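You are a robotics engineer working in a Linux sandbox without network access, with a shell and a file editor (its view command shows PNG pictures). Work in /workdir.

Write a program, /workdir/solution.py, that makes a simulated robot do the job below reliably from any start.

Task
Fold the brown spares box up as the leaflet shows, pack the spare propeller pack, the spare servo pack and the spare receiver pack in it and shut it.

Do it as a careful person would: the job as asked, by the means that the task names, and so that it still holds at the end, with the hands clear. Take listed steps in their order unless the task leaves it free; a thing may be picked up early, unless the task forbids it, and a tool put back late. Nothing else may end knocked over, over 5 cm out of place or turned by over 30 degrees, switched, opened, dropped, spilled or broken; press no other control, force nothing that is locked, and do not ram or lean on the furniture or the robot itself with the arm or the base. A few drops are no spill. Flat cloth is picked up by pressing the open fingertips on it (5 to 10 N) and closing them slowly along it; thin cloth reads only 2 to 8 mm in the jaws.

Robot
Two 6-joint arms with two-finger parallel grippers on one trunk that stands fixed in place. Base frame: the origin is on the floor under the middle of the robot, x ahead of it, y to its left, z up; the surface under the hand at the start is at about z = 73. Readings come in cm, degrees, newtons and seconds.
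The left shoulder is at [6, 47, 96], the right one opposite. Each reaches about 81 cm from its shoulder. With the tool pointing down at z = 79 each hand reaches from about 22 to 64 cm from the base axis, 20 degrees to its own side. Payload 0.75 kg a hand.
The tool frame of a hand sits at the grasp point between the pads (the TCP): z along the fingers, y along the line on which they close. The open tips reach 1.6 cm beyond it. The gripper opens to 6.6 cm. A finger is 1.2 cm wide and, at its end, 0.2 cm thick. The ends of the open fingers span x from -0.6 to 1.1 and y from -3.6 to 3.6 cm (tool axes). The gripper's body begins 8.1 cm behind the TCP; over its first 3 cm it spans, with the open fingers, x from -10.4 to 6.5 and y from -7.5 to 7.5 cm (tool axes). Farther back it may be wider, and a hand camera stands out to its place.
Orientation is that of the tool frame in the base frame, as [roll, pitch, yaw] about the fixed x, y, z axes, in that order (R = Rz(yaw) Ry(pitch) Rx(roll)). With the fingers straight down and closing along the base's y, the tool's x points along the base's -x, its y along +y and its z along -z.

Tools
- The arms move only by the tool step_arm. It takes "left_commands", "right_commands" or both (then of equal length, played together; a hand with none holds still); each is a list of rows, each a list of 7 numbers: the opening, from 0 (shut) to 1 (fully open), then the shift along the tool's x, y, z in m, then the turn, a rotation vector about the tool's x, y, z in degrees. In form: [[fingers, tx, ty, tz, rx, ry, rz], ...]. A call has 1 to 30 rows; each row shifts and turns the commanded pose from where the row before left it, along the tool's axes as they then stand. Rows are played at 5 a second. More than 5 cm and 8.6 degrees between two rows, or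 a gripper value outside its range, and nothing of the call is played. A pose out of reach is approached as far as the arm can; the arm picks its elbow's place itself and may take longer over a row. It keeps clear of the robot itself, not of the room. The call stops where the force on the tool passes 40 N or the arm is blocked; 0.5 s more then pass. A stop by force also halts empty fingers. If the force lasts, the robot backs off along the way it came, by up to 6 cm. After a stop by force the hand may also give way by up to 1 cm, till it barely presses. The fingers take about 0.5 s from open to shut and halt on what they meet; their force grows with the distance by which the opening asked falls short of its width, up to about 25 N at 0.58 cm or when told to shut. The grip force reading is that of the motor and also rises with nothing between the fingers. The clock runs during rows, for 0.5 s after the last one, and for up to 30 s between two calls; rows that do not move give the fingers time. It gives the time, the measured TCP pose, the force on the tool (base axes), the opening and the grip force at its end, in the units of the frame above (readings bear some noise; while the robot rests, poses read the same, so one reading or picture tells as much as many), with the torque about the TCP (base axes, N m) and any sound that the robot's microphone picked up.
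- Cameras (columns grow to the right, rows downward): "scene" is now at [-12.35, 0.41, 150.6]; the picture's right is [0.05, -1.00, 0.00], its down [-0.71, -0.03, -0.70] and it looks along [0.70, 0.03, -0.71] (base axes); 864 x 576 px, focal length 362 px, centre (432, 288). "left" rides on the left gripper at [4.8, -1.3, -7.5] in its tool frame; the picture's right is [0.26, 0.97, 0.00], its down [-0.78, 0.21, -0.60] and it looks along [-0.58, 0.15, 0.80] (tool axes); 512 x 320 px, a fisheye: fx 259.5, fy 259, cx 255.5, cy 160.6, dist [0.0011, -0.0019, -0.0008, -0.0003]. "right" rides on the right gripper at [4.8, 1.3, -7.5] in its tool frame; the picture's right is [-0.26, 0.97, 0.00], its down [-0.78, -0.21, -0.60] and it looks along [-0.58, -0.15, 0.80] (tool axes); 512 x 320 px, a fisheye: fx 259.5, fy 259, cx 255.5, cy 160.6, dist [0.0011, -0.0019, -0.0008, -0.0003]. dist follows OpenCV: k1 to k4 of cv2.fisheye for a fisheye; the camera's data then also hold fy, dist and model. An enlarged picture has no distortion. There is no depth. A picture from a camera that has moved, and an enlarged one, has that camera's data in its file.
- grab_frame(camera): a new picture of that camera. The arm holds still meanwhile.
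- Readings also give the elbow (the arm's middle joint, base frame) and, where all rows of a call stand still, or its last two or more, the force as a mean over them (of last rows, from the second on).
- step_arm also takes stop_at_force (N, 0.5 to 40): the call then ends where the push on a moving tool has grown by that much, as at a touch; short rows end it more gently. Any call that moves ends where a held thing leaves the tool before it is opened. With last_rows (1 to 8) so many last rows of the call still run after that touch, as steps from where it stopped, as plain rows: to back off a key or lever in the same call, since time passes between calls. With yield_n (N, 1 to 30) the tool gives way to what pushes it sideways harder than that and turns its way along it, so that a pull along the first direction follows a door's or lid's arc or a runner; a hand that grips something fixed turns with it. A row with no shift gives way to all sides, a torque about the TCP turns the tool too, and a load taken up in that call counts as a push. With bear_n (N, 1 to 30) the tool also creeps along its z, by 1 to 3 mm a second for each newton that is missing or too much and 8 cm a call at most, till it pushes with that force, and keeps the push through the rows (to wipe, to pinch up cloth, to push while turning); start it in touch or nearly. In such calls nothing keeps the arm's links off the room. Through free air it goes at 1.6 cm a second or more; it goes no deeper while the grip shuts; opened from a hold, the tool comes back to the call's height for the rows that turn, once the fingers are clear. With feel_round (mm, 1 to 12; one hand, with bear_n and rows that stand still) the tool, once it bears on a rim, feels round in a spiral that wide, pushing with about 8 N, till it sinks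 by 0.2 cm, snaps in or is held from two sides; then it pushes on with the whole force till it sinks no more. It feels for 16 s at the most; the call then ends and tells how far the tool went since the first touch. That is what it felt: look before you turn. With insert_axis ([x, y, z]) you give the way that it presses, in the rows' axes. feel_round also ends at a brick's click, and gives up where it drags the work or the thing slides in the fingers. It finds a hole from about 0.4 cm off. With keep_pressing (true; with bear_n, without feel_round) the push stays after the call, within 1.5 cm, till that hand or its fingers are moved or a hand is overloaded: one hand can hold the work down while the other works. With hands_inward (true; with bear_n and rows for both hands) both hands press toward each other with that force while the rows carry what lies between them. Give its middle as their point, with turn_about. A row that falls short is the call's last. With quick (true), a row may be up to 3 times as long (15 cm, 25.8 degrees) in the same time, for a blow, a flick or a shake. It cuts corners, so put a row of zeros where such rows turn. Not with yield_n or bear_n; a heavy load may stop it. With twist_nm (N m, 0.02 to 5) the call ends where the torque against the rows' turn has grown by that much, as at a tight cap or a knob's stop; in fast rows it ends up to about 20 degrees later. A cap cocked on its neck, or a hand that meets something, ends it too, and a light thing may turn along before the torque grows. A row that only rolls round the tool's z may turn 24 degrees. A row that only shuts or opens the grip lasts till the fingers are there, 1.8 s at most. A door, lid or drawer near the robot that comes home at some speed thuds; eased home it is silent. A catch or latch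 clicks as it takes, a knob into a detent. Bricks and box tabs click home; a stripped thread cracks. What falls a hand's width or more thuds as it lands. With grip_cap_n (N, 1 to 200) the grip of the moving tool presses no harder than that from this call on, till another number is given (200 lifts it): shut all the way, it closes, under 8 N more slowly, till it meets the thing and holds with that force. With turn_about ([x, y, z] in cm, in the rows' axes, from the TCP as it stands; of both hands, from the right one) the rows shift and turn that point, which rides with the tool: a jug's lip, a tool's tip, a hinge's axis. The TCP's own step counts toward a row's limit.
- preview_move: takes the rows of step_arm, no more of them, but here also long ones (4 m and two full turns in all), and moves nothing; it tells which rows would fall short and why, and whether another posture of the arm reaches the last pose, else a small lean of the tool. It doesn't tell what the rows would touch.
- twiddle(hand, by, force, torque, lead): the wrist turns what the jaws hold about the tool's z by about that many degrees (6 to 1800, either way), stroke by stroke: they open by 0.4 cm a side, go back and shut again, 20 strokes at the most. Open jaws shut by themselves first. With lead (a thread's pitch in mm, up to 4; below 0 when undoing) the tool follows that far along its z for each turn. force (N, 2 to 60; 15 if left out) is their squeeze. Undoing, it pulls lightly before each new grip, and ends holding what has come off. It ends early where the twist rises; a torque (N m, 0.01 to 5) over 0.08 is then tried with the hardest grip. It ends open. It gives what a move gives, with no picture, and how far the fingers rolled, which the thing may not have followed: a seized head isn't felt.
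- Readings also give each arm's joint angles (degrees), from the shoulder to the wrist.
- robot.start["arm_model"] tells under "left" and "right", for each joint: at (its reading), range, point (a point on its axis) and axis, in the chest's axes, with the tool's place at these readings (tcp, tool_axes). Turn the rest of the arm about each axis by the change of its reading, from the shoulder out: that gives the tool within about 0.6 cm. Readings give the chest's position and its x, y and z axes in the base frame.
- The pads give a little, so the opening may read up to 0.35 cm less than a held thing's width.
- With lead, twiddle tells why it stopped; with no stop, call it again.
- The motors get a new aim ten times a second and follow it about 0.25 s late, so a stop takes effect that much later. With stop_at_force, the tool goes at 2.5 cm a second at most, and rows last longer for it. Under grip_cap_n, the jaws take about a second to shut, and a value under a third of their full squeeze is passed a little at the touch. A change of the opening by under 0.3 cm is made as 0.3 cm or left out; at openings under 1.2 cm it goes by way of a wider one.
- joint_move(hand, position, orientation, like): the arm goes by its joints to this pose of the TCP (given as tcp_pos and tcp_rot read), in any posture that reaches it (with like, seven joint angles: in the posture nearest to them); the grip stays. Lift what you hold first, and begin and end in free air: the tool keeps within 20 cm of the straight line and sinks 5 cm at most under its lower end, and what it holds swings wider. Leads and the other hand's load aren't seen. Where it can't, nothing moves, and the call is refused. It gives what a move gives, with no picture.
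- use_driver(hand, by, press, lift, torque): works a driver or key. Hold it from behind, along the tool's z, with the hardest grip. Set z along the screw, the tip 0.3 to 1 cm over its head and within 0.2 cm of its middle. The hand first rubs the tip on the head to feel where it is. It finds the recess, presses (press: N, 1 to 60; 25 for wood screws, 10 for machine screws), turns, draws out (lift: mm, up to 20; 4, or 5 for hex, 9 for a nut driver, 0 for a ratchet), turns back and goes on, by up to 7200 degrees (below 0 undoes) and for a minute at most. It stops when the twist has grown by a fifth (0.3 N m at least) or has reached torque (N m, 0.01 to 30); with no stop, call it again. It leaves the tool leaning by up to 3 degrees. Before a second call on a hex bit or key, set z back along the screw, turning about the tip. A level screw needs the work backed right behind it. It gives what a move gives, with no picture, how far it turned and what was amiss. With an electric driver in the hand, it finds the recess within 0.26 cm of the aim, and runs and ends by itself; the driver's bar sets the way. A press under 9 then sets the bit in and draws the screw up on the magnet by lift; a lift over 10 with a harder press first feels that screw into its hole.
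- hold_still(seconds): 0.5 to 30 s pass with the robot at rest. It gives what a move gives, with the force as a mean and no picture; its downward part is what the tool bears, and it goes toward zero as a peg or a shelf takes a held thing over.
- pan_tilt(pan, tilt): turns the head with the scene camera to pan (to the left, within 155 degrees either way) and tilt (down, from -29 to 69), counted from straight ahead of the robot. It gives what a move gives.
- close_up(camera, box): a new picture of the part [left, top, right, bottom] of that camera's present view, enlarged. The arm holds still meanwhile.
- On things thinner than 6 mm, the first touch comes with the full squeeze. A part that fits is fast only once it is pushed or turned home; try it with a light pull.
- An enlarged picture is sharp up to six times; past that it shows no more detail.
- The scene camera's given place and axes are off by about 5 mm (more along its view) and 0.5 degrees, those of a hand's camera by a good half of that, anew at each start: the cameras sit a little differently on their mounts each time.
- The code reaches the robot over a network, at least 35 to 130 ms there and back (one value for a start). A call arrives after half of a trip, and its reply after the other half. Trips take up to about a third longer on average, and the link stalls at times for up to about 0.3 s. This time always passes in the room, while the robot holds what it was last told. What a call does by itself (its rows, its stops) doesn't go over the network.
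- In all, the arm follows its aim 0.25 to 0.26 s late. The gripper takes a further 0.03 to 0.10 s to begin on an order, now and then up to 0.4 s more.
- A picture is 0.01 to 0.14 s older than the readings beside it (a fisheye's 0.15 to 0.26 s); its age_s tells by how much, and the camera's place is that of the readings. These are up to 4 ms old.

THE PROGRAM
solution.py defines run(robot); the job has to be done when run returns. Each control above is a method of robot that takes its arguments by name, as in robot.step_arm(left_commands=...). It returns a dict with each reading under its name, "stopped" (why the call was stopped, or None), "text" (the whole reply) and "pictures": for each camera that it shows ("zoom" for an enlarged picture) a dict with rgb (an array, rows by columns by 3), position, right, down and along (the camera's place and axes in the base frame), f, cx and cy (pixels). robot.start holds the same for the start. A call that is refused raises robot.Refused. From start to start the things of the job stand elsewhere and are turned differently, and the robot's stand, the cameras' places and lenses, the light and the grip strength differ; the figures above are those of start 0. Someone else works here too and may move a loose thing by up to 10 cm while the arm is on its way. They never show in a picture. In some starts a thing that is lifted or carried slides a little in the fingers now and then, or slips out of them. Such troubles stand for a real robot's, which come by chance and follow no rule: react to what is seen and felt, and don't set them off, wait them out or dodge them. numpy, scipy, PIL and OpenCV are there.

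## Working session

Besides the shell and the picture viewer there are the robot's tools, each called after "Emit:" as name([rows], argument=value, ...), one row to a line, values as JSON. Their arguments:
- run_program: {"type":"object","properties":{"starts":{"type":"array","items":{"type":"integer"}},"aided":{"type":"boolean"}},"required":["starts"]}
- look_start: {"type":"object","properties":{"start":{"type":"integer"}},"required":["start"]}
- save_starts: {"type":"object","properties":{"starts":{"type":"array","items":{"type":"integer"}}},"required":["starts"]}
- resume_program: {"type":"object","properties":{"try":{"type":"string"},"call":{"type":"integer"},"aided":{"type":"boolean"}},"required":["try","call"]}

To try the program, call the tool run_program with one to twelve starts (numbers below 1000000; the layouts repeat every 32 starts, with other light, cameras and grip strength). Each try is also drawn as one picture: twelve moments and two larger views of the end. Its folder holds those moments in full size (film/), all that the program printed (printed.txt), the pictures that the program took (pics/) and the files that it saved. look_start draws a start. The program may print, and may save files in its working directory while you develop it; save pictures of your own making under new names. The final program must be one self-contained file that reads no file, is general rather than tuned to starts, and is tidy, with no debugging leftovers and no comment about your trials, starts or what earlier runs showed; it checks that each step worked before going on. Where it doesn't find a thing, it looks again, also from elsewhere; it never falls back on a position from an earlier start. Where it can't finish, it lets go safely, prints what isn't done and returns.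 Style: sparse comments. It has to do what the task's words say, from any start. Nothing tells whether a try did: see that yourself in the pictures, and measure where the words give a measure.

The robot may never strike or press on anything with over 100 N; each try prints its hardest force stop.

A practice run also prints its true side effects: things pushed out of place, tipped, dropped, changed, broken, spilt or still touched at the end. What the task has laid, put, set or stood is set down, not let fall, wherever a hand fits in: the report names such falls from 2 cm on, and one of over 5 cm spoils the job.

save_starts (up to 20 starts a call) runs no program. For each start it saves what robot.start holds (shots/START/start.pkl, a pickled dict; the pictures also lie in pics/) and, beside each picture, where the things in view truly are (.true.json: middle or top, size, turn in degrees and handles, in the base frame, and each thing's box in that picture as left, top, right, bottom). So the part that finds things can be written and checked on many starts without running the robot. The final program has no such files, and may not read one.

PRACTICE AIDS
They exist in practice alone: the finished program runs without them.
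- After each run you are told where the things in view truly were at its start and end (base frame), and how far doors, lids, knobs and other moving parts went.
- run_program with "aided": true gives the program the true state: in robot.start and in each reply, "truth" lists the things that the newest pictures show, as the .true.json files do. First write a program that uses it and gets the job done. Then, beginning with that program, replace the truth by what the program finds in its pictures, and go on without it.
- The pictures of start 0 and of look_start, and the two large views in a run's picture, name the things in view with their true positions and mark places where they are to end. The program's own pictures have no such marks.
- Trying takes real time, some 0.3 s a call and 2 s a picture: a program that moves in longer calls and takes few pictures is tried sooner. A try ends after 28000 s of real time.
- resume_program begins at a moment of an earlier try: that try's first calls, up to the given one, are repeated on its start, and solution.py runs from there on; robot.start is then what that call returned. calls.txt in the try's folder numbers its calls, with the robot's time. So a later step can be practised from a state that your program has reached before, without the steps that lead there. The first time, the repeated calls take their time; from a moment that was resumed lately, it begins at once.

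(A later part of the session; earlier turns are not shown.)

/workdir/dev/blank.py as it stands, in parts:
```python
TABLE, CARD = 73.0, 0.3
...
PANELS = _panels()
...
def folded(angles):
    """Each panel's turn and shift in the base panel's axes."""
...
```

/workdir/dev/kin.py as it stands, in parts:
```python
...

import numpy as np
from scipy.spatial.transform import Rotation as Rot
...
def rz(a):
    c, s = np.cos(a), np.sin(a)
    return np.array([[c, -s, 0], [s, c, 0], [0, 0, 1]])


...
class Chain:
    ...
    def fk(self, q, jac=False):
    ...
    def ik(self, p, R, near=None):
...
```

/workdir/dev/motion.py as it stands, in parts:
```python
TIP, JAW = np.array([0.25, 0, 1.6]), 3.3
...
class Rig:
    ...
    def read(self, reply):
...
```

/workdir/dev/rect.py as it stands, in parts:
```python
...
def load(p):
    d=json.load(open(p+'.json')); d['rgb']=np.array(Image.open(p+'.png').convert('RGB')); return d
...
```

View /tmp/m.png

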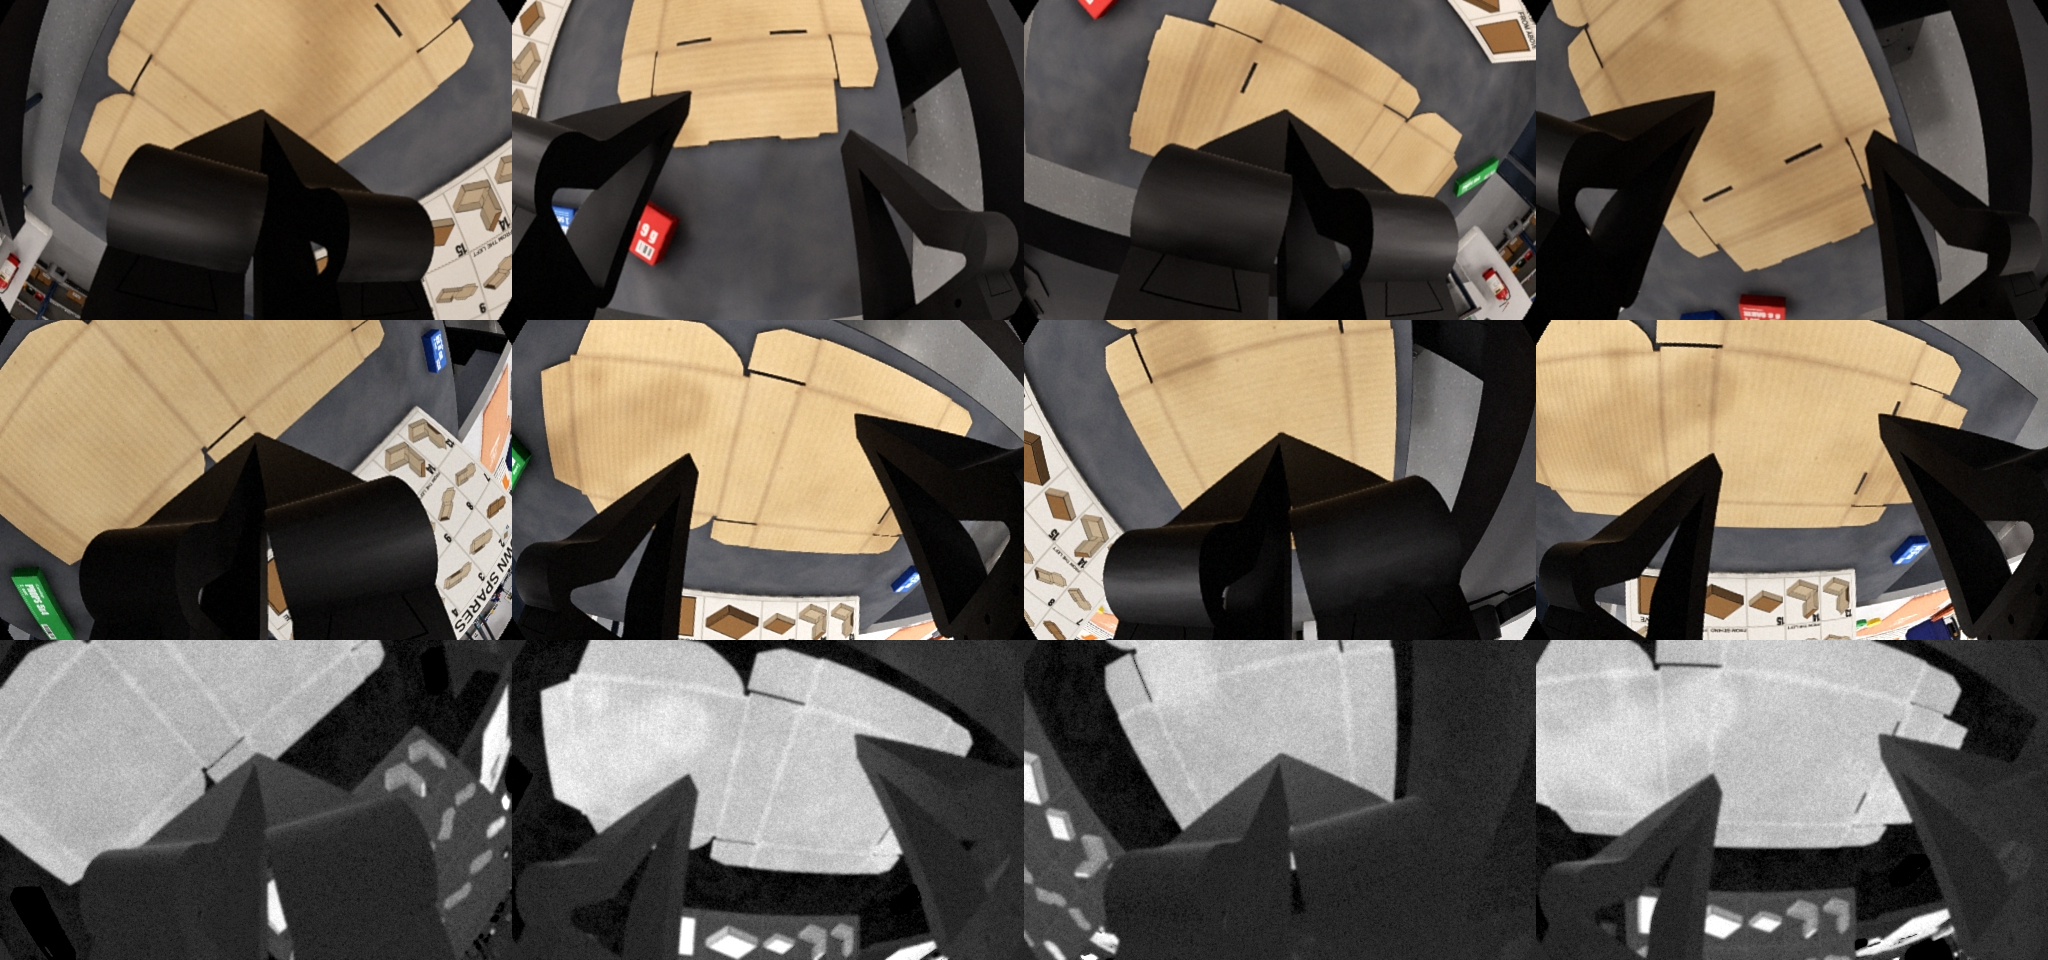

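```bash
cd /workdir && cat > dev/see.py <<'E'


class View:
    def __init__(self, picture):
        rgb = picture['rgb'].astype(np.float32)
        self.rgb, self.size = rgb, rgb.shape[1::-1]
        self.warm = cv2.GaussianBlur(np.minimum(rgb[..., 0] - rgb[..., 1], rgb[..., 1] - rgb[..., 2]), (0, 0), .8)
        self.light = cv2.GaussianBlur(np.log(rgb.mean(2) + 12), (0, 0), .8)
        self.p = np.array(picture['position'], float)
        self.R = Rot.from_matrix(np.c_[picture['right'], picture['down'], picture['along']]).as_matrix()
        self.f = np.array([picture['f'], picture.get('fy', picture['f'])])
        self.c, self.dist = np.array([picture['cx'], picture['cy']]), picture.get('dist')
        self.hidden = np.zeros(rgb.shape[:2], np.uint8)

    def project(self, X, p=None, R=None):
        v = (X - (self.p if p is None else p)) @ (self.R if R is None else R)
        if self.dist is None:
            return v[..., :2] / np.maximum(v[..., 2:], 1e-3) * self.f + self.c
        r = np.linalg.norm(v[..., :2], axis=-1, keepdims=True) + 1e-9
        t = np.arctan2(r, v[..., 2:])
        t = t * (1 + sum(k * np.minimum(t, 1.5) ** (2 * i + 2) for i, k in enumerate(self.dist)))
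        return v[..., :2] / r * t * self.f + self.c

    def sample(self, image, uv):
        uv = uv.astype(np.float32)
        return cv2.remap(image, uv[..., 0], uv[..., 1], cv2.INTER_LINEAR, borderMode=cv2.BORDER_REPLICATE)

    def shows(self, uv, margin=3):
        ok = ((uv > margin) & (uv < np.array(self.size) - 1 - margin)).all(-1)
        k = np.clip(uv, 0, np.array(self.size) - 1).astype(int)
        return ok & (self.hidden[k[..., 1], k[..., 0]] == 0)

    def hide(self, parts, margin):
        for X in parts:
            hull = cv2.convexHull(np.clip(self.project(X), -3000, 3000).astype(np.int32))
            cv2.fillConvexPoly(self.hidden, hull, 1)
            cv2.polylines(self.hidden, [hull], True, 1, max(1, int(2 * margin)))


NAMES = list(PANELS)
OUTLINES = [np.array(PANELS[n][3], float) for n in NAMES]


def _rim(step=.55):
    rows = []
    for k, poly in enumerate(OUTLINES):
        for a, b in zip(poly, np.roll(poly, -1, 0)):
            length = np.linalg.norm(b - a)
            t = (b - a) / length
            n = max(1, round(length / step))
            if length > .5:
                rows += [(k, *(a + (b - a) * (i + .5) / n), z, *t, 0, t[1], -t[0], 0, 0, 0, 1 if z else -1) for i in range(n) for z in (0, CARD)]
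    rows = np.array(rows)
    return rows[:, 0].astype(int), rows[:, 1:].reshape(-1, 4, 3)


RIM_PANEL, RIM = _rim()


def slabs(pose, angles):
    G, c = rz(np.radians(pose[2])), np.array([pose[0], pose[1], TABLE])
    R, t = zip(*folded(angles).values())
    return G @ np.array(R), c + np.array(t) @ G.T


def inside(poly, xy):
    a, b = poly[:, None], np.roll(poly, -1, 0)[:, None]
    x, y = xy[:, 0], xy[:, 1]
    crosses = ((a[..., 1] > y) != (b[..., 1] > y)) & (x < a[..., 0] + (y - a[..., 1]) * (b[..., 0] - a[..., 0]) / (b[..., 1] - a[..., 1] + 1e-12))
    return crosses.sum(0) % 2 == 1


def cast(box, eye, X):
    """The first panel that each ray from eye through X meets (-1 for none), and how far beyond X."""
    far = np.linalg.norm(X - eye, axis=1)
    first, depth = np.full(len(X), -1), np.full(len(X), np.inf)
    for k, (R, t) in enumerate(zip(*box)):
        o, d = (eye - t) @ R, (X - eye) @ R / far[:, None]
        for z in (0, CARD / 2, CARD):
            s = (z - o[2]) / (d[:, 2] + 1e-12)
            xy = o[:2] + d[:, :2] * s[:, None]
            near = np.flatnonzero((s > 0) & (s < depth) & (xy > OUTLINES[k].min(0)).all(1) & (xy < OUTLINES[k].max(0)).all(1))
            near = near[inside(OUTLINES[k], xy[near])]
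            first[near], depth[near] = k, s[near]
    return first, depth - far


def rim_points(box, index):
    k = RIM_PANEL[index]
    return np.einsum('nij,nj->ni', box[0][k], RIM[index, 0]) + box[1][k]


def contour(box, view):
    """The rim points that show as edges: their index, place and outward direction in the picture, and the panel behind."""
    V = np.einsum('nij,nkj->nki', box[0][RIM_PANEL], RIM)
    X = V[:, 0] + box[1][RIM_PANEL]
    ray = X - view.p
    i = np.flatnonzero(((V[:, 2] * ray).sum(1) < 0) != ((V[:, 3] * ray).sum(1) < 0))
    i = i[view.shows(view.project(X[i]))]
    out = np.cross(V[i, 1], ray[i])
    out *= np.sign((out * (V[i, 2] + V[i, 3])).sum(1))[:, None] / np.linalg.norm(out, axis=1)[:, None]
    first, depth = cast(box, view.p, np.vstack([X[i] + out * d for d in (.03, .2, .45)]))
    first, depth = first.reshape(3, -1), depth.reshape(3, -1)
    keep = (depth[0] > .25) & (depth[1] > .25) & ((first[1] < 0) == (first[2] < 0))
    i, out, behind = i[keep], out[keep], first[1, keep]
    uv = view.project(X[i])
    t = view.project(X[i] + .1 * V[i, 1]) - uv
    n = t[:, ::-1] * [1, -1] / np.linalg.norm(t, axis=1)[:, None]
    step = ((view.project(X[i] + .1 * out) - uv) * n).sum(1)
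    return i, uv, n * np.sign(step)[:, None], behind, np.abs(step) * 10


def find_edges(view, uv, n, reach, width=2):
    """How far outward along n the card ends, and whether that is clear."""
    k = np.arange(-reach - width - 1, reach + width + 2)
    line = uv[:, None] + n[:, None] * k[:, None]
    w = view.sample(view.warm, line)
    drop = sum(np.roll(w, j, 1) - np.roll(w, -j, 1) for j in range(1, width + 1))[:, width:-width] / width
    k = k[width:-width]
    best = (drop * (1 - .4 * (k / (reach + 1)) ** 2))[:, 1:-1].argmax(1) + 1
    a, b, c = (drop[np.arange(len(uv)), best + j] for j in (-1, 0, 1))
    offset = k[best] + np.clip((a - c) / (2 * np.minimum(a - 2 * b + c, -1e-3)), -1, 1)
    return offset, (b > 11) & (b >= np.maximum(a, c) - .5) & view.shows(uv + n * offset[:, None])


def solve(residual, x, spread, rounds=4):
    """Gauss-Newton with a robust loss on residual(x), and a prior of that spread around zero."""
    for _ in range(rounds):
        r = residual(x)
        J = np.array([(residual(x + d) - r) for d in np.diag(spread * 1e-3)]).T * 1e3
        w = 1 / (1 + r * r)
        H = J.T @ (J * w[:, None]) + np.eye(len(x))
        x = x - np.linalg.solve(H, J.T @ (w * r) + x / spread) * spread
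    return x, np.linalg.inv(H) * np.outer(spread, spread)
E
sed -i 's/^import numpy as np/import cv2\nimport numpy as np/' dev/kin.py
cat > dev/lib.py <<'E'
import pickle, json, glob, sys
for f in ('kin', 'motion', 'body', 'blank', 'see'):
    exec(open(f'/workdir/dev/{f}.py').read())
from PIL import Image
def true_pose(truth):
    t = {x['name']: x for x in truth}
    b = t['brown spares box']
    return np.array([*b['centre'][:2], b['yaw']])
def finger_parts(gap):
    parts = []
    for s in (1, -1):
        pts = []
        for z, x0, x1, y1 in ((1.6, -.3, .8, .25), (-3, -2, 2.4, 2.1), (-4.6, -2.6, 3.1, 2.7), (-7.3, -2.6, 3.1, 2.7)):
            pts += [(x, s * (gap / 2 + y), z) for x in (x0, x1) for y in (0, y1)]
        pts = np.array(pts)
        parts += [np.vstack([pts[k:k + 4] + (pts[k + 4:k + 8] - pts[k:k + 4]) * u for u in np.linspace(0, 1, 5)]) for k in (0, 4, 8)]
    return parts
def draw(view, uv, ok=None, im=None, col=(0, 255, 0)):
    im = view.rgb.astype(np.uint8).copy() if im is None else im
    for k, p in enumerate(uv):
        cv2.circle(im, tuple(np.round(p).astype(int).tolist()), 1, col if ok is None or ok[k] else (255, 0, 0), -1)
    return im
def sheet(ims, cols, name='/tmp/m.png', scale=1):
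    ims = ims + [np.zeros_like(ims[0])] * (-len(ims) % cols)
    im = np.vstack([np.hstack(ims[k:k + cols]) for k in range(0, len(ims), cols)])
    Image.fromarray(cv2.resize(im, None, fx=scale, fy=scale, interpolation=cv2.INTER_AREA)).save(name)
E
cat > dev/pnp.py <<'E'
exec(open('/workdir/dev/lib.py').read())
import time
run = sys.argv[1]
data = pickle.load(open(f'runs/{run}/cal.pkl', 'rb'))
t = {x['name']: x for x in data[0]['truth']}
pose = true_pose(data[0]['truth'])
d = np.array(t['brown spares box lid flap']['centre'][:2]) - t['brown spares box inner wall']['centre'][:2]
pose[2] = np.degrees(np.arctan2(d[1], d[0])) - 90
print(pose)
box = slabs(pose, {})
out, ims = [], []
t0 = time.time()
for d in data[1:]:
    v = View(d['pic']); h = d['kind']; r = d['reply']
    p, R = np.array(r[h + '_tcp_pos']), Rot.from_euler('xyz', r[h + '_tcp_rot'], degrees=True).as_matrix()
    v.hide([p + X @ R.T for X in finger_parts(r[h + '_finger_gap'])], 8)
    p0, R0, tip = v.p, v.R, p + R @ TIP
    def cam(x):
        S = Rot.from_rotvec(np.radians(x[3:])).as_matrix()
        return tip + x[:3] + S @ (p0 - tip), S @ R0
    x = np.zeros(6)
    for reach in (25, 20, 12, 6, 3, 3):
        v.p, v.R = cam(x)
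        i, uv, n, behind, sc = contour(box, v)
        off, ok = find_edges(v, uv, n, reach)
        ok &= behind < 0
        X, goal, nn = rim_points(box, i[ok]), (uv + n * off[:, None])[ok], n[ok]
        res = lambda x: ((v.project(X, *cam(x)) - goal) * nn).sum(1) / (reach / 4)
        x, C = solve(res, x, np.array([1, 1, 1, 4, 4, 4.]))
    e = res(x) * .75
    sd = np.sqrt(np.diag(C))
    print(h[0], ok.sum(), len(ok), f'rms {np.median(abs(e)) * 1.5:.2f}', 'tip', x[:3].round(2), 'rot(tool)', (x[3:] @ R).round(1), 'sd', sd[:3].max().round(2), 'q', np.degrees(d['q']).round().astype(int))
    out.append(dict(h=h, x=x, C=C, p=p, R=R, cam=(p0, R0), reply=r, cmd=d['cmd'], X=X, goal=goal, n=nn, good=ok.mean() > .7 and np.median(abs(e)) < .5))
    im = draw(v, uv, ok); im[v.hidden > 0, 2] = 90
    ims.append(im)
print(time.time() - t0)
pickle.dump(out, open(f'runs/{run}/pnp.pkl', 'wb'))
sheet(ims[:6] + ims[20:26], 4)
E
python3 dev/pnp.py 057_start2
```

```text
[  38.3           6.2        -178.96878733]
l 79 81 rms 0.42 tip [-0.18  0.12 -0.04] rot(tool) [-1.5  0.3  0.9] sd 0.15 q [-49  37  69  -9  72  16]
l 75 75 rms 0.24 tip [-0.6  -0.15 -0.32] rot(tool) [-1.1  0.2  1.3] sd 0.13 q [ -7  12 131 -65  51 -31]
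l 124 126 rms 0.26 tip [ 0.19 -0.06 -0.1 ] rot(tool) [1.2 0.6 1.1] sd 0.29 q [-35  24  84  -7  61 134]
l 95 107 rms 0.22 tip [ 0.04 -0.12  0.02] rot(tool) [-0.5 -0.8  0.9] sd 0.13 q [-49  23  97 -18  54 -90]
l 107 108 rms 0.14 tip [ 0.2   0.19 -0.13] rot(tool) [1.  0.7 0.6] sd 0.07 q [-46  39  62  -1  79 147]
l 113 131 rms 0.39 tip [-0.    0.27 -0.21] rot(tool) [-0.8  0.5  1. ] sd 0.06 q [-41  36  74 -13  68  14]
l 119 122 rms 0.14 tip [ 0.11  0.14 -0.17] rot(tool) [0.9 0.4 1. ] sd 0.05 q [-43  36  74  -7  60 145]
l 105 117 rms 0.28 tip [-0.37 -0.16 -0.15] rot(tool) [-1.7  0.2  0.7] sd 0.12 q [-17  13 123 -58  54 -19]
l 46 48 rms 0.11 tip [-0.14  0.07  0.07] rot(tool) [-0.7  1.1  0.4] sd 0.75 q [-37  34  79 -13  69  59]
l 103 114 rms 0.27 tip [-0.02  0.   -0.03] rot(tool) [ 0.4 -0.9  1.1] sd 0.15 q [ -57   24   88   -3   60 -108]
l 58 58 rms 0.09 tip [-0.22 -0.   -0.07] rot(tool) [-0.1  0.9  1.3] sd 1.0 q [-47  14 116 -22  33  70]
l 173 201 rms 0.22 tip [-0.33 -0.05 -0.18] rot(tool) [ 1.  -1.2  1. ] sd 0.14 q [ -15   18  133  -77   45 -141]
l 36 37 rms 0.11 tip [-0.45 -0.49  0.09] rot(tool) [ 0.1 -1.6  2. ] sd 0.45 q [-38  12 131 -79  31 -86]
l 107 109 rms 0.21 tip [-0.26 -0.13 -0.16] rot(tool) [-0.4 -0.8  1.4] sd 0.1 q [-54  19 109 -24  39 -69]
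l 82 83 rms 0.15 tip [-0.07  0.22 -0.19] rot(tool) [-0.9  0.3  1.2] sd 0.1 q [-47  34  82 -18  56 -11]
l 67 68 rms 0.25 tip [-0.14  0.01 -0.14] rot(tool) [-0.3  0.2  1.3] sd 0.16 q [-33  -5 136 -33  32 -84]
l 75 88 rms 0.15 tip [ 0.27  0.12 -0.29] rot(tool) [ 0.5 -0.5  0.7] sd 0.23 q [-48  16 103   1  53 152]
l 82 94 rms 0.32 tip [-0.59  0.28 -0.17] rot(tool) [-0.7 -0.3  1.3] sd 0.14 q [-40  25 116 -77  42 -61]
l 65 68 rms 0.08 tip [-0.61 -0.42 -0.36] rot(tool) [-0.6 -0.3  1.9] sd 0.14 q [-24  -2 141 -63  25   0]
l 112 130 rms 0.27 tip [0.12 0.03 0.13] rot(tool) [0.3 1.5 1. ] sd 0.07 q [-49  31  84  -1  63  88]
r 60 63 rms 0.24 tip [ 0.06  0.34 -0.05] rot(tool) [-1.8 -0.7  7.2] sd 0.41 q [42 29 84 21 49 42]
r 163 177 rms 0.22 tip [-0.32  0.43 -0.19] rot(tool) [-1.7 -1.5  6.6] sd 0.06 q [56 24 91  5 64 15]
r 59 70 rms 0.21 tip [-0.76  0.5  -0.42] rot(tool) [ 1.9 -2.1  6.5] sd 0.33 q [ 58  41  61   0  76 -42]
r 95 107 rms 0.26 tip [-0.48  0.34 -0.35] rot(tool) [-1.8 -1.6  6.6] sd 0.04 q [63 33 76  0 60 28]
r 73 73 rms 0.21 tip [ 0.26 -0.13 -0.44] rot(tool) [ 2.4 -1.4  6.7] sd 0.07 q [ 12  19 107  30  64 -96]
r 95 104 rms 0.27 tip [-0.37  0.7  -0.16] rot(tool) [-1.2  2.1  6.4] sd 0.13 q [ 36  32  81   0  66 129]
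r 58 66 rms 0.24 tip [-0.49 -0.79 -0.77] rot(tool) [ 2.2 -1.3  7.3] sd 0.07 q [ 23  13 146 131  34 -81]
r 133 150 rms 0.23 tip [0.03 0.08 0.01] rot(tool) [ 1.1 -2.2  7.1] sd 0.09 q [ 44  20 104  26  33 -34]
r 82 88 rms 0.25 tip [-0.5   0.65 -0.22] rot(tool) [-0.9  2.5  6.3] sd 0.27 q [ 49  21  91  18  62 143]
r 112 122 rms 0.27 tip [-0.08  0.32 -0.2 ] rot(tool) [-2.3 -0.3  6.8] sd 0.22 q [ 31  11 103  10  62  48]
r 61 70 rms 0.20 tip [-0.57  0.41 -0.4 ] rot(tool) [-2.6  1.4  6.5] sd 0.17 q [ 47  16 104   3  58  97]
r 94 96 rms 0.12 tip [-0.42  0.36  0.06] rot(tool) [-1.8  1.6  6.6] sd 0.12 q [ 48  27  88  20  48 113]
r 126 138 rms 0.23 tip [ 0.06  0.04 -0.37] rot(tool) [-0.4 -2.5  6.8] sd 0.04 q [ 28  21 113  43  55 -14]
r 143 147 rms 0.26 tip [-0.    0.42 -0.23] rot(tool) [ 1.9 -1.2  6.5] sd 0.09 q [ 41  23  87   8  66 -82]
r 113 115 rms 0.47 tip [-0.44  0.43 -0.29] rot(tool) [-1.9 -1.   6.7] sd 0.08 q [63 38 69  7 65 32]
r 92 95 rms 0.24 tip [ 0.1   0.07 -0.24] rot(tool) [-2.6  0.4  6.5] sd 0.1 q [  4  19 118  51  65  68]
r 56 67 rms 0.18 tip [-0.18  0.41 -0.19] rot(tool) [ 1.3 -2.3  6.4] sd 0.25 q [ 51  45  56   0  78 -58]
r 140 160 rms 0.18 tip [0.35 0.34 0.11] rot(tool) [1.8 0.1 7. ] sd 0.06 q [  35   14  113    9   32 -110]
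r 118 144 rms 0.18 tip [ 0.32 -0.33 -0.57] rot(tool) [2.4 0.3 6.5] sd 0.03 q [  10   31  113   63   64 -128]
r 102 130 rms 0.37 tip [-0.14 -0.89 -1.06] rot(tool) [ 0.3 -5.2  3.5] sd 0.11 q [ 31  20 109  42  36 -42]
7.808879852294922
```

View /tmp/m.png

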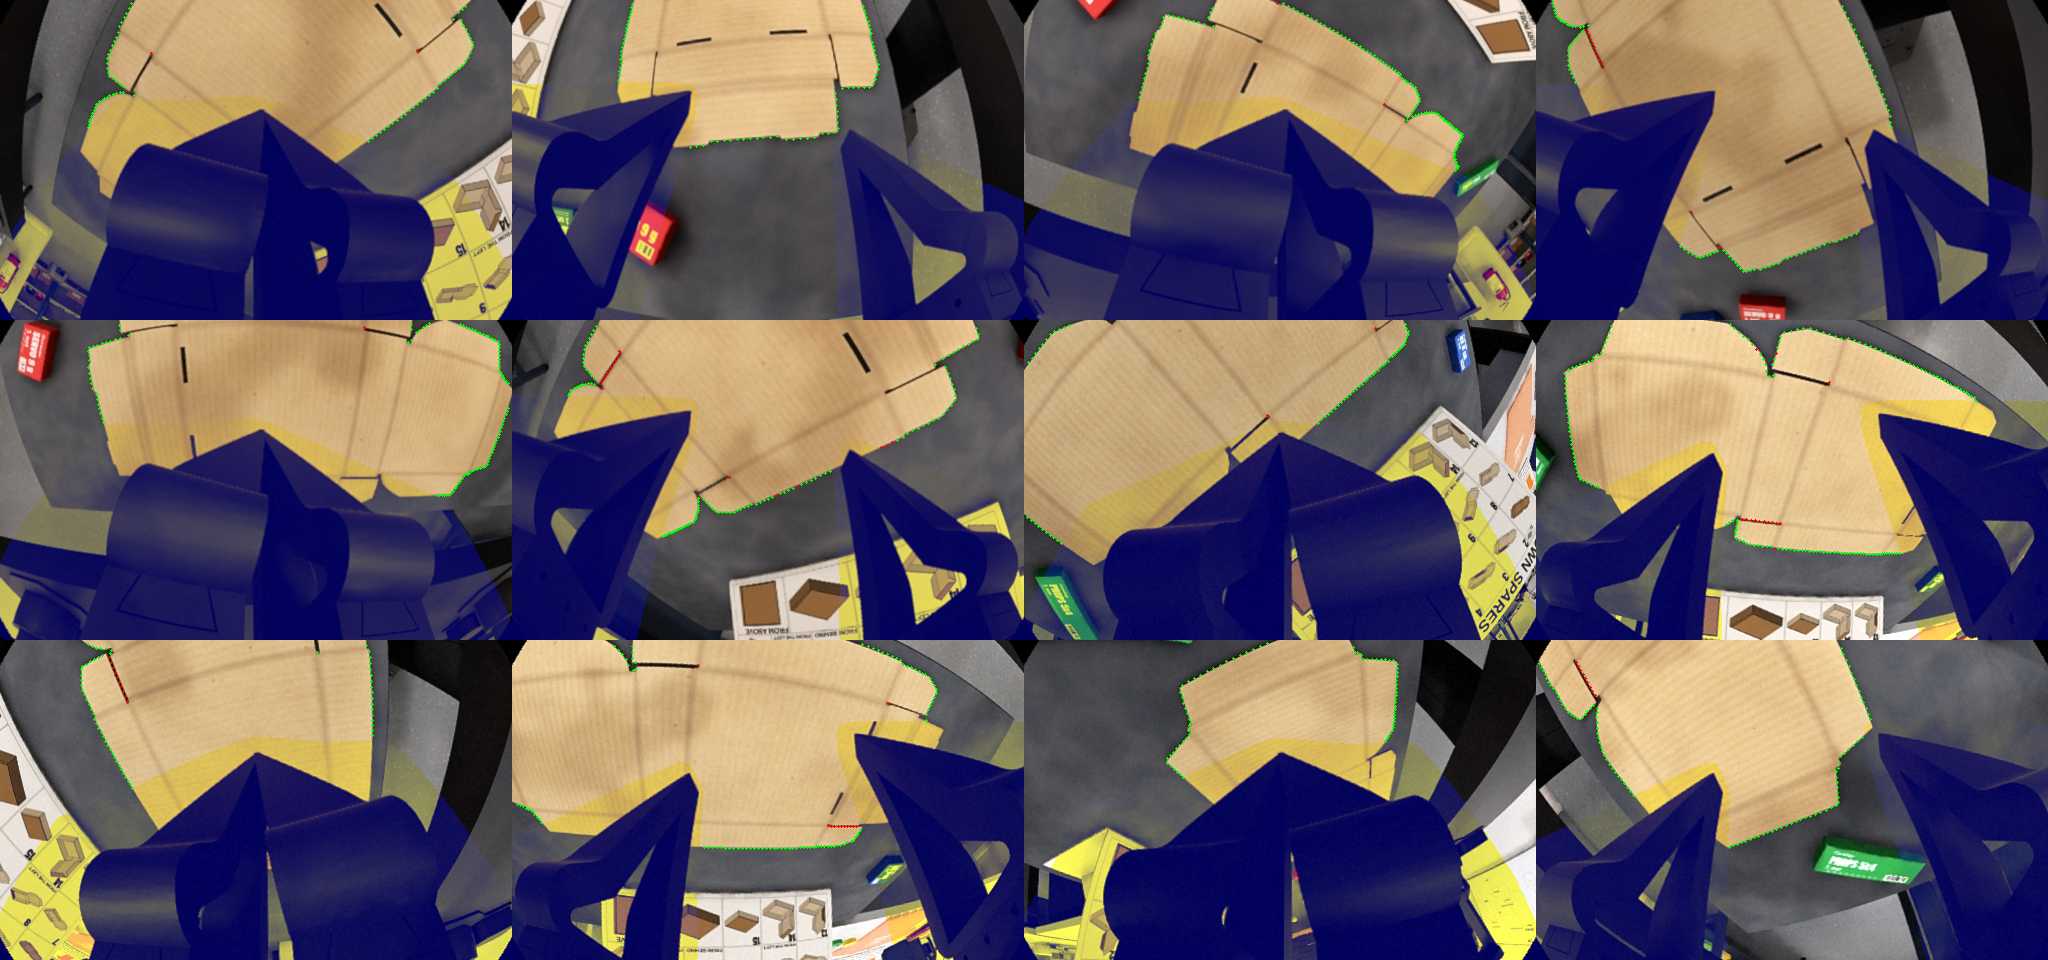

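```bash
cd /workdir && python3 dev/pnp.py 057_start1 | cut -c1-100 | awk 'NR%5==2'; cat > dev/fitcal.py <<'E'
exec(open('/workdir/dev/lib.py').read())
np.set_printoptions(suppress=True, linewidth=170)
def lever(ch, q):
    p, R, J = ch.fk(q, True)
    return J[2] + np.cross(J[3:].T, -12 * R[:, 2])[:, 2]
for run in sys.argv[1:]:
  out = pickle.load(open(f'runs/{run}/pnp.pkl', 'rb'))
  for name, side in (('left', 1), ('right', -1)):
    ch = Chain([6, 47 * side, 96])
    D = [d for d in out if d['h'] == name and d['good']]
    for d in D:
        j = np.radians(np.delete(d['reply'][name + '_joint angles'], 2)) * [-side, 1, 1, -side, 1, -side]
        d['q'] = ch.ik(d['p'], d['R'], j); d['L'] = np.linalg.cholesky(np.linalg.inv(d['C'] + np.diag([.03] * 3 + [.08] * 3) ** 2))
        d['lev'] = lever(ch, d['q'])
    def pred(x, d):
        dq = np.radians(x[:6] + x[12:18] * d['lev'] / 30 + x[18:24] * np.tanh(d['lev'] / 1.0))
        p, R = ch.fk(d['q'] + dq)
        pc = d['R'].T @ (d['cam'][0] - d['p']) + x[6:9]
        Rc = Rot.from_rotvec(np.radians(x[9:12])).as_matrix() @ d['R'].T @ d['cam'][1]
        pw, Rw = p + R @ pc + x[24:27], R @ Rc
        S = Rw @ d['cam'][1].T
        tip = d['p'] + d['R'] @ TIP
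        return np.r_[pw - tip - S @ (d['cam'][0] - tip), np.degrees(Rot.from_matrix(S).as_rotvec())]
    for label, sp in (('off', [4] * 6 + [.25] * 3 + [.3] * 3 + [1e-4] * 15), ('flex', [4] * 6 + [.25] * 3 + [.3] * 3 + [2] * 6 + [1e-4] * 9),
                      ('lash', [4] * 6 + [.25] * 3 + [.3] * 3 + [2] * 6 + [1e-4] * 3 + [1, 1, 1e-4] + [1e-4] * 3), ('base', [4] * 6 + [.25] * 3 + [.3] * 3 + [2] * 6 + [1e-4] * 6 + [.5] * 3)):
        x, C = solve(lambda x: np.concatenate([(pred(x, d) - d['x']) @ d['L'] / 3 for d in D]), np.zeros(27), np.array(sp, float), 6)
        E = np.array([pred(x, d) - d['x'] for d in D]); W = np.array([(pred(x, d) - d['x']) @ d['L'] for d in D])
        print(run, name[0], label, 'chi', round(np.median(abs(W)) * 1.5, 2), 'err', (np.median(abs(E), 0) * 1.5).round(2), 'off', x[:6].round(1), 'cam', x[6:12].round(2), 'flex', x[13:17].round(2), 'lash', x[21:23].round(2), x[24:].round(2))
E
python3 dev/fitcal.py 057_start1 057_start2
```

```text
l 76 81 rms 0.24 tip [-0.39 -0.58 -0.18] rot(tool) [-4.5  1.1  1.8] sd 0.26 q [-43  44  56  -9  78  
l 109 120 rms 0.29 tip [ 0.19  0.09 -0.19] rot(tool) [ 0.2 -3.   2.9] sd 0.14 q [ -51   28   81   -3
l 50 51 rms 0.18 tip [-0.4  -0.25 -0.51] rot(tool) [-1.1 -1.2  4. ] sd 0.2 q [-26   1 129 -34  36 -7
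l 71 73 rms 0.16 tip [0.42 0.15 0.11] rot(tool) [ 1.4 -1.6  2.3] sd 0.22 q [ -43   25   90    0   64
r 123 130 rms 0.23 tip [ 0.02  0.26 -0.25] rot(tool) [ 0.3 -0.9  1.3] sd 0.08 q [ 41  24 104  37  22
r 150 163 rms 0.24 tip [-0.04 -0.07 -0.32] rot(tool) [-1.3 -0.2  1.4] sd 0.05 q [  31   26   94    9
r 115 116 rms 0.22 tip [-0.12 -0.26 -0.3 ] rot(tool) [-1.4  0.2  1.9] sd 0.2 q [  28   26   84   13 
r 116 122 rms 0.14 tip [-0.21 -0.39 -0.27] rot(tool) [-0.9  0.8  1.5] sd 0.17 q [ 57  31  93   7  30
3.8239400386810303
057_start1 l off chi 1.84 err [0.22 0.21 0.2  0.57 0.57 0.2 ] off [-1.3  0.5 -0.8  3.3  0.6 -0.1] cam [-0.08 -0.02  0.07 -0.11 -0.14  0.01] flex [ 0.  0.  0. -0.] lash [ 0. -0.] [ 0. -0.  0.]
057_start1 l flex chi 1.9 err [0.23 0.21 0.18 0.56 0.73 0.2 ] off [-1.2  1.1 -0.7  3.4  0.7 -0.1] cam [-0.08  0.    0.04 -0.06 -0.14  0.01] flex [ 0.29  0.28  1.   -0.71] lash [-0. -0.] [ 0. -0.  0.]
057_start1 l lash chi 1.78 err [0.23 0.21 0.19 0.56 0.72 0.22] off [-1.2  0.9 -0.5  3.3  0.7 -0.1] cam [-0.08 -0.01  0.06 -0.07 -0.13  0.01] flex [ 0.24  0.46  1.31 -0.04] lash [-0.12 -0.11] [ 0. -0.  0.]
057_start1 l base chi 1.09 err [0.17 0.19 0.17 0.36 0.66 0.2 ] off [-1.   0.6 -0.6  3.3  0.5  0.2] cam [-0.07 -0.01 -0.03 -0.05 -0.16  0.  ] flex [ 0.15 -0.37 -0.59 -0.57] lash [-0. -0.] [ 0.17 -0.46  0.14]
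057_start1 r off chi 1.02 err [0.09 0.08 0.05 0.19 0.25 0.12] off [ 0.3  0.4 -0.6 -0.9  1.   2.5] cam [ 0.15  0.2   0.07 -0.19  0.04 -0.01] flex [ 0.  0.  0. -0.] lash [ 0. -0.] [0. 0. 0.]
057_start1 r flex chi 0.95 err [0.08 0.08 0.05 0.19 0.2  0.11] off [ 0.3  0.8 -0.6 -0.9  1.1  2.5] cam [ 0.15  0.2   0.05 -0.19  0.05 -0.01] flex [ 0.22  0.19  0.41 -0.05] lash [0. 0.] [0. 0. 0.]
057_start1 r lash chi 1.02 err [0.08 0.07 0.05 0.19 0.19 0.12] off [ 0.3  0.9 -0.6 -0.9  1.1  2.5] cam [ 0.15  0.2   0.04 -0.19  0.06 -0.01] flex [ 0.23  0.14  0.01 -0.07] lash [0.07 0.01] [0. 0. 0.]
057_start1 r base chi 0.95 err [0.06 0.08 0.04 0.17 0.2  0.11] off [ 0.3  0.5 -0.4 -0.9  1.   2.5] cam [ 0.16  0.21  0.04 -0.18  0.05 -0.01] flex [0.15 0.02 0.22 0.02] lash [0. 0.] [ 0.13  0.07 -0.05]
057_start2 l off chi 1.38 err [0.09 0.18 0.12 0.32 0.4  0.16] off [-0.6  0.  -0.1  1.5  0.1 -0.3] cam [ 0.11 -0.04  0.02  0.02  0.04  0.  ] flex [ 0.  0. -0.  0.] lash [-0.  0.] [ 0. -0.  0.]
057_start2 l flex chi 1.33 err [0.11 0.18 0.13 0.33 0.31 0.14] off [-0.5  0.1  0.2  1.4  0.2 -0.2] cam [ 0.12 -0.03  0.02  0.03  0.03 -0.  ] flex [ 0.01  0.37 -0.   -0.02] lash [-0.  0.] [ 0. -0.  0.]
057_start2 l lash chi 1.34 err [0.11 0.19 0.13 0.32 0.32 0.15] off [-0.5  0.1  0.2  1.4  0.2 -0.2] cam [ 0.12 -0.03  0.02  0.04  0.03 -0.  ] flex [ 0.02  0.35  0.18 -0.24] lash [-0.05  0.02] [ 0. -0.  0.]
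057_start2 l base chi 1.19 err [0.12 0.19 0.13 0.35 0.31 0.16] off [-0.5 -0.1  0.3  1.4  0.1 -0.1] cam [ 0.12 -0.04 -0.02  0.02  0.04  0.  ] flex [-0.05  0.15 -0.4  -0.05] lash [-0.  0.] [ 0.06 -0.16  0.01]
057_start2 r off chi 1.53 err [0.25 0.14 0.1  0.29 0.82 0.2 ] off [ 0.1 -0.5  1.   1.3 -2.3  6. ] cam [ 0.21 -0.16  0.15 -0.04 -0.12  0.06] flex [-0. -0. -0.  0.] lash [-0. -0.] [-0. -0. -0.]
057_start2 r flex chi 1.34 err [0.2  0.17 0.13 0.33 0.57 0.15] off [ 0.1 -1.   0.6  1.2 -2.6  6.1] cam [ 0.2  -0.14  0.19 -0.   -0.11  0.06] flex [-0.16 -0.83 -1.31  0.83] lash [-0.  0.] [-0. -0. -0.]
057_start2 r lash chi 1.29 err [0.2  0.17 0.13 0.33 0.58 0.15] off [ 0.1 -1.   0.6  1.3 -2.6  6.1] cam [ 0.2  -0.14  0.2  -0.   -0.11  0.06] flex [-0.16 -0.83 -1.16  0.74] lash [-0.04  0.01] [-0. -0. -0.]
057_start2 r base chi 0.97 err [0.14 0.09 0.09 0.16 0.36 0.18] off [-0.2 -0.2  0.   1.1 -2.2  5.9] cam [ 0.15 -0.15  0.13  0.05 -0.03  0.06] flex [-0.01 -0.32  0.18  0.54] lash [-0.  0.] [-0.54 -0.12 -0.15]
```

```bash
cd /workdir && cat > dev/plotcal.py <<'E'
exec(open('/workdir/dev/lib.py').read())
np.set_printoptions(suppress=True, linewidth=170)
CAM={('057_start1','left'):[-.08,-.02,0,0,0,0],('057_start1','right'):[.15,.2,.05,-.19,.05,0],('057_start2','left'):[.11,-.04,0,0,0,0],('057_start2','right'):[.15,-.15,.13,0,0,0]}
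for run,name in (('057_start1','left'),('057_start2','right')):
    side=1 if name=='left' else -1
    out = pickle.load(open(f'runs/{run}/pnp.pkl', 'rb'))
    ch = Chain([6, 47 * side, 96]); c=np.array(CAM[run,name],float)
    rows=[]
    for d in out:
        if d['h']!=name or not d['good'] or np.sqrt(np.diag(d['C']))[:3].max()>.22: continue
        j = np.radians(np.delete(d['reply'][name + '_joint angles'], 2)) * [-side, 1, 1, -side, 1, -side]
        q = ch.ik(d['p'], d['R'], j)
        S=Rot.from_rotvec(np.radians(d['x'][3:])).as_matrix(); tip=d['p']+d['R']@TIP
        R=S@d['R']@Rot.from_rotvec(-np.radians(c[3:])).as_matrix()
        p=tip+d['x'][:3]-R@TIP-R@c[:3]
        qt=ch.ik(p,R,q)
        rows.append((np.degrees(q).round().astype(int),np.degrees(qt-q).round(1),(p+R@TIP-tip).round(2),np.degrees(Rot.from_matrix(R@d['R'].T).as_rotvec()).round(1)))
    print(run,name)
    for r in sorted(rows,key=lambda r:r[0][3]): print(*r)
E
python3 dev/plotcal.py
```

```text
057_start1 left
[ -27   25  120 -118   25 -144] [-1.1  0.3 -0.9  4.6  0.3 -1.2] [-0.8  -1.17 -0.1 ] [ 1.3 -1.  -4.3]
[ -11   22  123  -70   48 -147] [-1.6  0.4 -1.3  4.1  0.7 -1.3] [-0.81 -0.64 -0.32] [ 1.7 -0.1 -4.4]
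[-33  30 106 -69  47 -66] [-1.   0.2  0.5  1.9 -0.1  1.9] [-1.17  0.01 -0.77] [ 1.3 -1.6 -3.6]
[ -4  18 122 -60  54 -35] [-1.7  0.3 -0.4  3.   0.   0.2] [-0.9  -0.48 -0.55] [ 1.9 -0.4 -4.1]
[-13  19 113 -54  59 -21] [-1.8  0.5 -1.3  3.9  0.4 -1.3] [-0.62 -0.33 -0.54] [ 2.7 -0.3 -3.6]
[-21  11 113 -35  43 -71] [-1.6  0.5 -0.6  3.5  0.2 -0.3] [-0.43 -0.3  -0.47] [ 2.6 -0.8 -3.4]
[-26   1 129 -34  36 -78] [-1.6  0.6 -0.3  2.5 -0.1  0.6] [-0.44 -0.31 -0.48] [ 1.9 -1.  -3.7]
[-47  23 102 -25  44 -64] [-1.6  0.8 -1.   4.3  0.3 -1. ] [-0.24 -0.17 -0.52] [ 2.5 -2.2 -3.2]
[-43  27  90 -18  59 -85] [-2.1 -1.   2.7  4.7 -2.9 -0.6] [-0.65  0.41 -0.84] [ 2.5 -3.8 -3.1]
[-52  10 117 -14  26 -53] [-1.4  0.9 -0.7  4.6  0.1 -1.2] [-0.22 -0.34 -0.42] [ 2.2 -2.3 -3.2]
[ -51   28   82   -3   63 -101] [-1.2  0.5 -0.6  3.5  0.5  0.1] [ 0.12  0.05 -0.19] [ 2.4 -2.4 -2.5]
[-43  36  76  -1  67  93] [-1.1  1.6 -3.   3.   2.4  0.3] [ 0.36 -0.29  0.05] [ 2.8 -1.2 -2.5]
[ -43   24   90    0   64 -142] [-0.6  0.6 -1.2  2.4  1.   0.7] [0.41 0.07 0.11] [ 1.9 -1.2 -2.3]
057_start2 right
[62 34 76  0 61 28] [ 0.4 -0.9  2.3  0.8 -3.6  6.6] [-0.43  0.51 -0.18] [ 2.8  0.7 -6.4]
[ 35  32  82   0  66 129] [ 0.4 -1.4  2.5  0.9 -3.5  6.3] [-0.25  0.52 -0.03] [ 2.1 -1.2 -6.4]
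[ 47  16 104   3  58  97] [ 0.3 -1.4  3.   1.2 -4.4  6.1] [-0.37  0.35 -0.27] [ 2.7 -0.8 -6.6]
[56 24 90  5 64 15] [ 0.2 -0.6  1.3  1.3 -2.6  6.1] [-0.27  0.62 -0.04] [ 2.   0.3 -6.7]
[62 38 70  7 65 32] [ 0.3 -0.6  1.6  1.1 -2.9  6.4] [-0.35  0.6  -0.13] [ 1.9  1.2 -6.7]
[ 41  22  88   8  66 -82] [ 0.3 -1.   2.   0.9 -3.1  6.3] [-0.2   0.47 -0.09] [ 1.8 -0.2 -6.7]
[  35   15  113    9   32 -110] [ 0.2 -0.4  0.8  0.8 -2.2  6.4] [0.12 0.32 0.18] [ 3.   0.6 -6.6]
[ 31  11 103  11  62  48] [-0.2 -0.7  1.4  1.4 -2.7  5.8] [ 0.12  0.35 -0.06] [ 1.8  0.1 -6.9]
[ 47  27  89  20  48 113] [ 0.4 -1.4  2.7  1.3 -3.7  5.7] [-0.26  0.18  0.13] [ 2.1  1.4 -6.5]
[ 44  20 104  26  33 -34] [ 0.6 -0.9  1.8  0.5 -3.5  6.9] [-0.03  0.2   0.22] [ 2.4  1.4 -7. ]
[ 12  19 107  30  64 -96] [-0.5 -0.9  2.2  2.  -3.2  4.7] [ 0.15 -0.05 -0.23] [ 0.   0.7 -7.2]
[ 31  20 109  42  36 -42] [ -1.   -1.2   6.3  12.8  -6.6 -10.1] [-0.14 -0.79 -0.84] [ 3.7 -1.8 -4.8]
[ 29  21 113  43  55 -14] [ 0.1 -0.7  1.7  1.6 -3.1  5.4] [ 0.23  0.13 -0.2 ] [-1.   1.4 -7.1]
[  4  19 118  51  65  67] [-0.2 -0.9  1.9  1.6 -2.8  5. ] [ 0.21 -0.14 -0.29] [-1.2  2.7 -6.4]
[  10   31  113   63   64 -127] [-0.3 -0.7  1.7  1.5 -2.5  4.8] [ 0.22 -0.34 -0.34] [-1.8  3.4 -5.8]
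[ 23  14 146 131  34 -81] [ 0.3 -0.5  1.2  2.5 -2.1  5.1] [-0.37 -0.86 -0.56] [ 0.8  4.8 -6. ]
```

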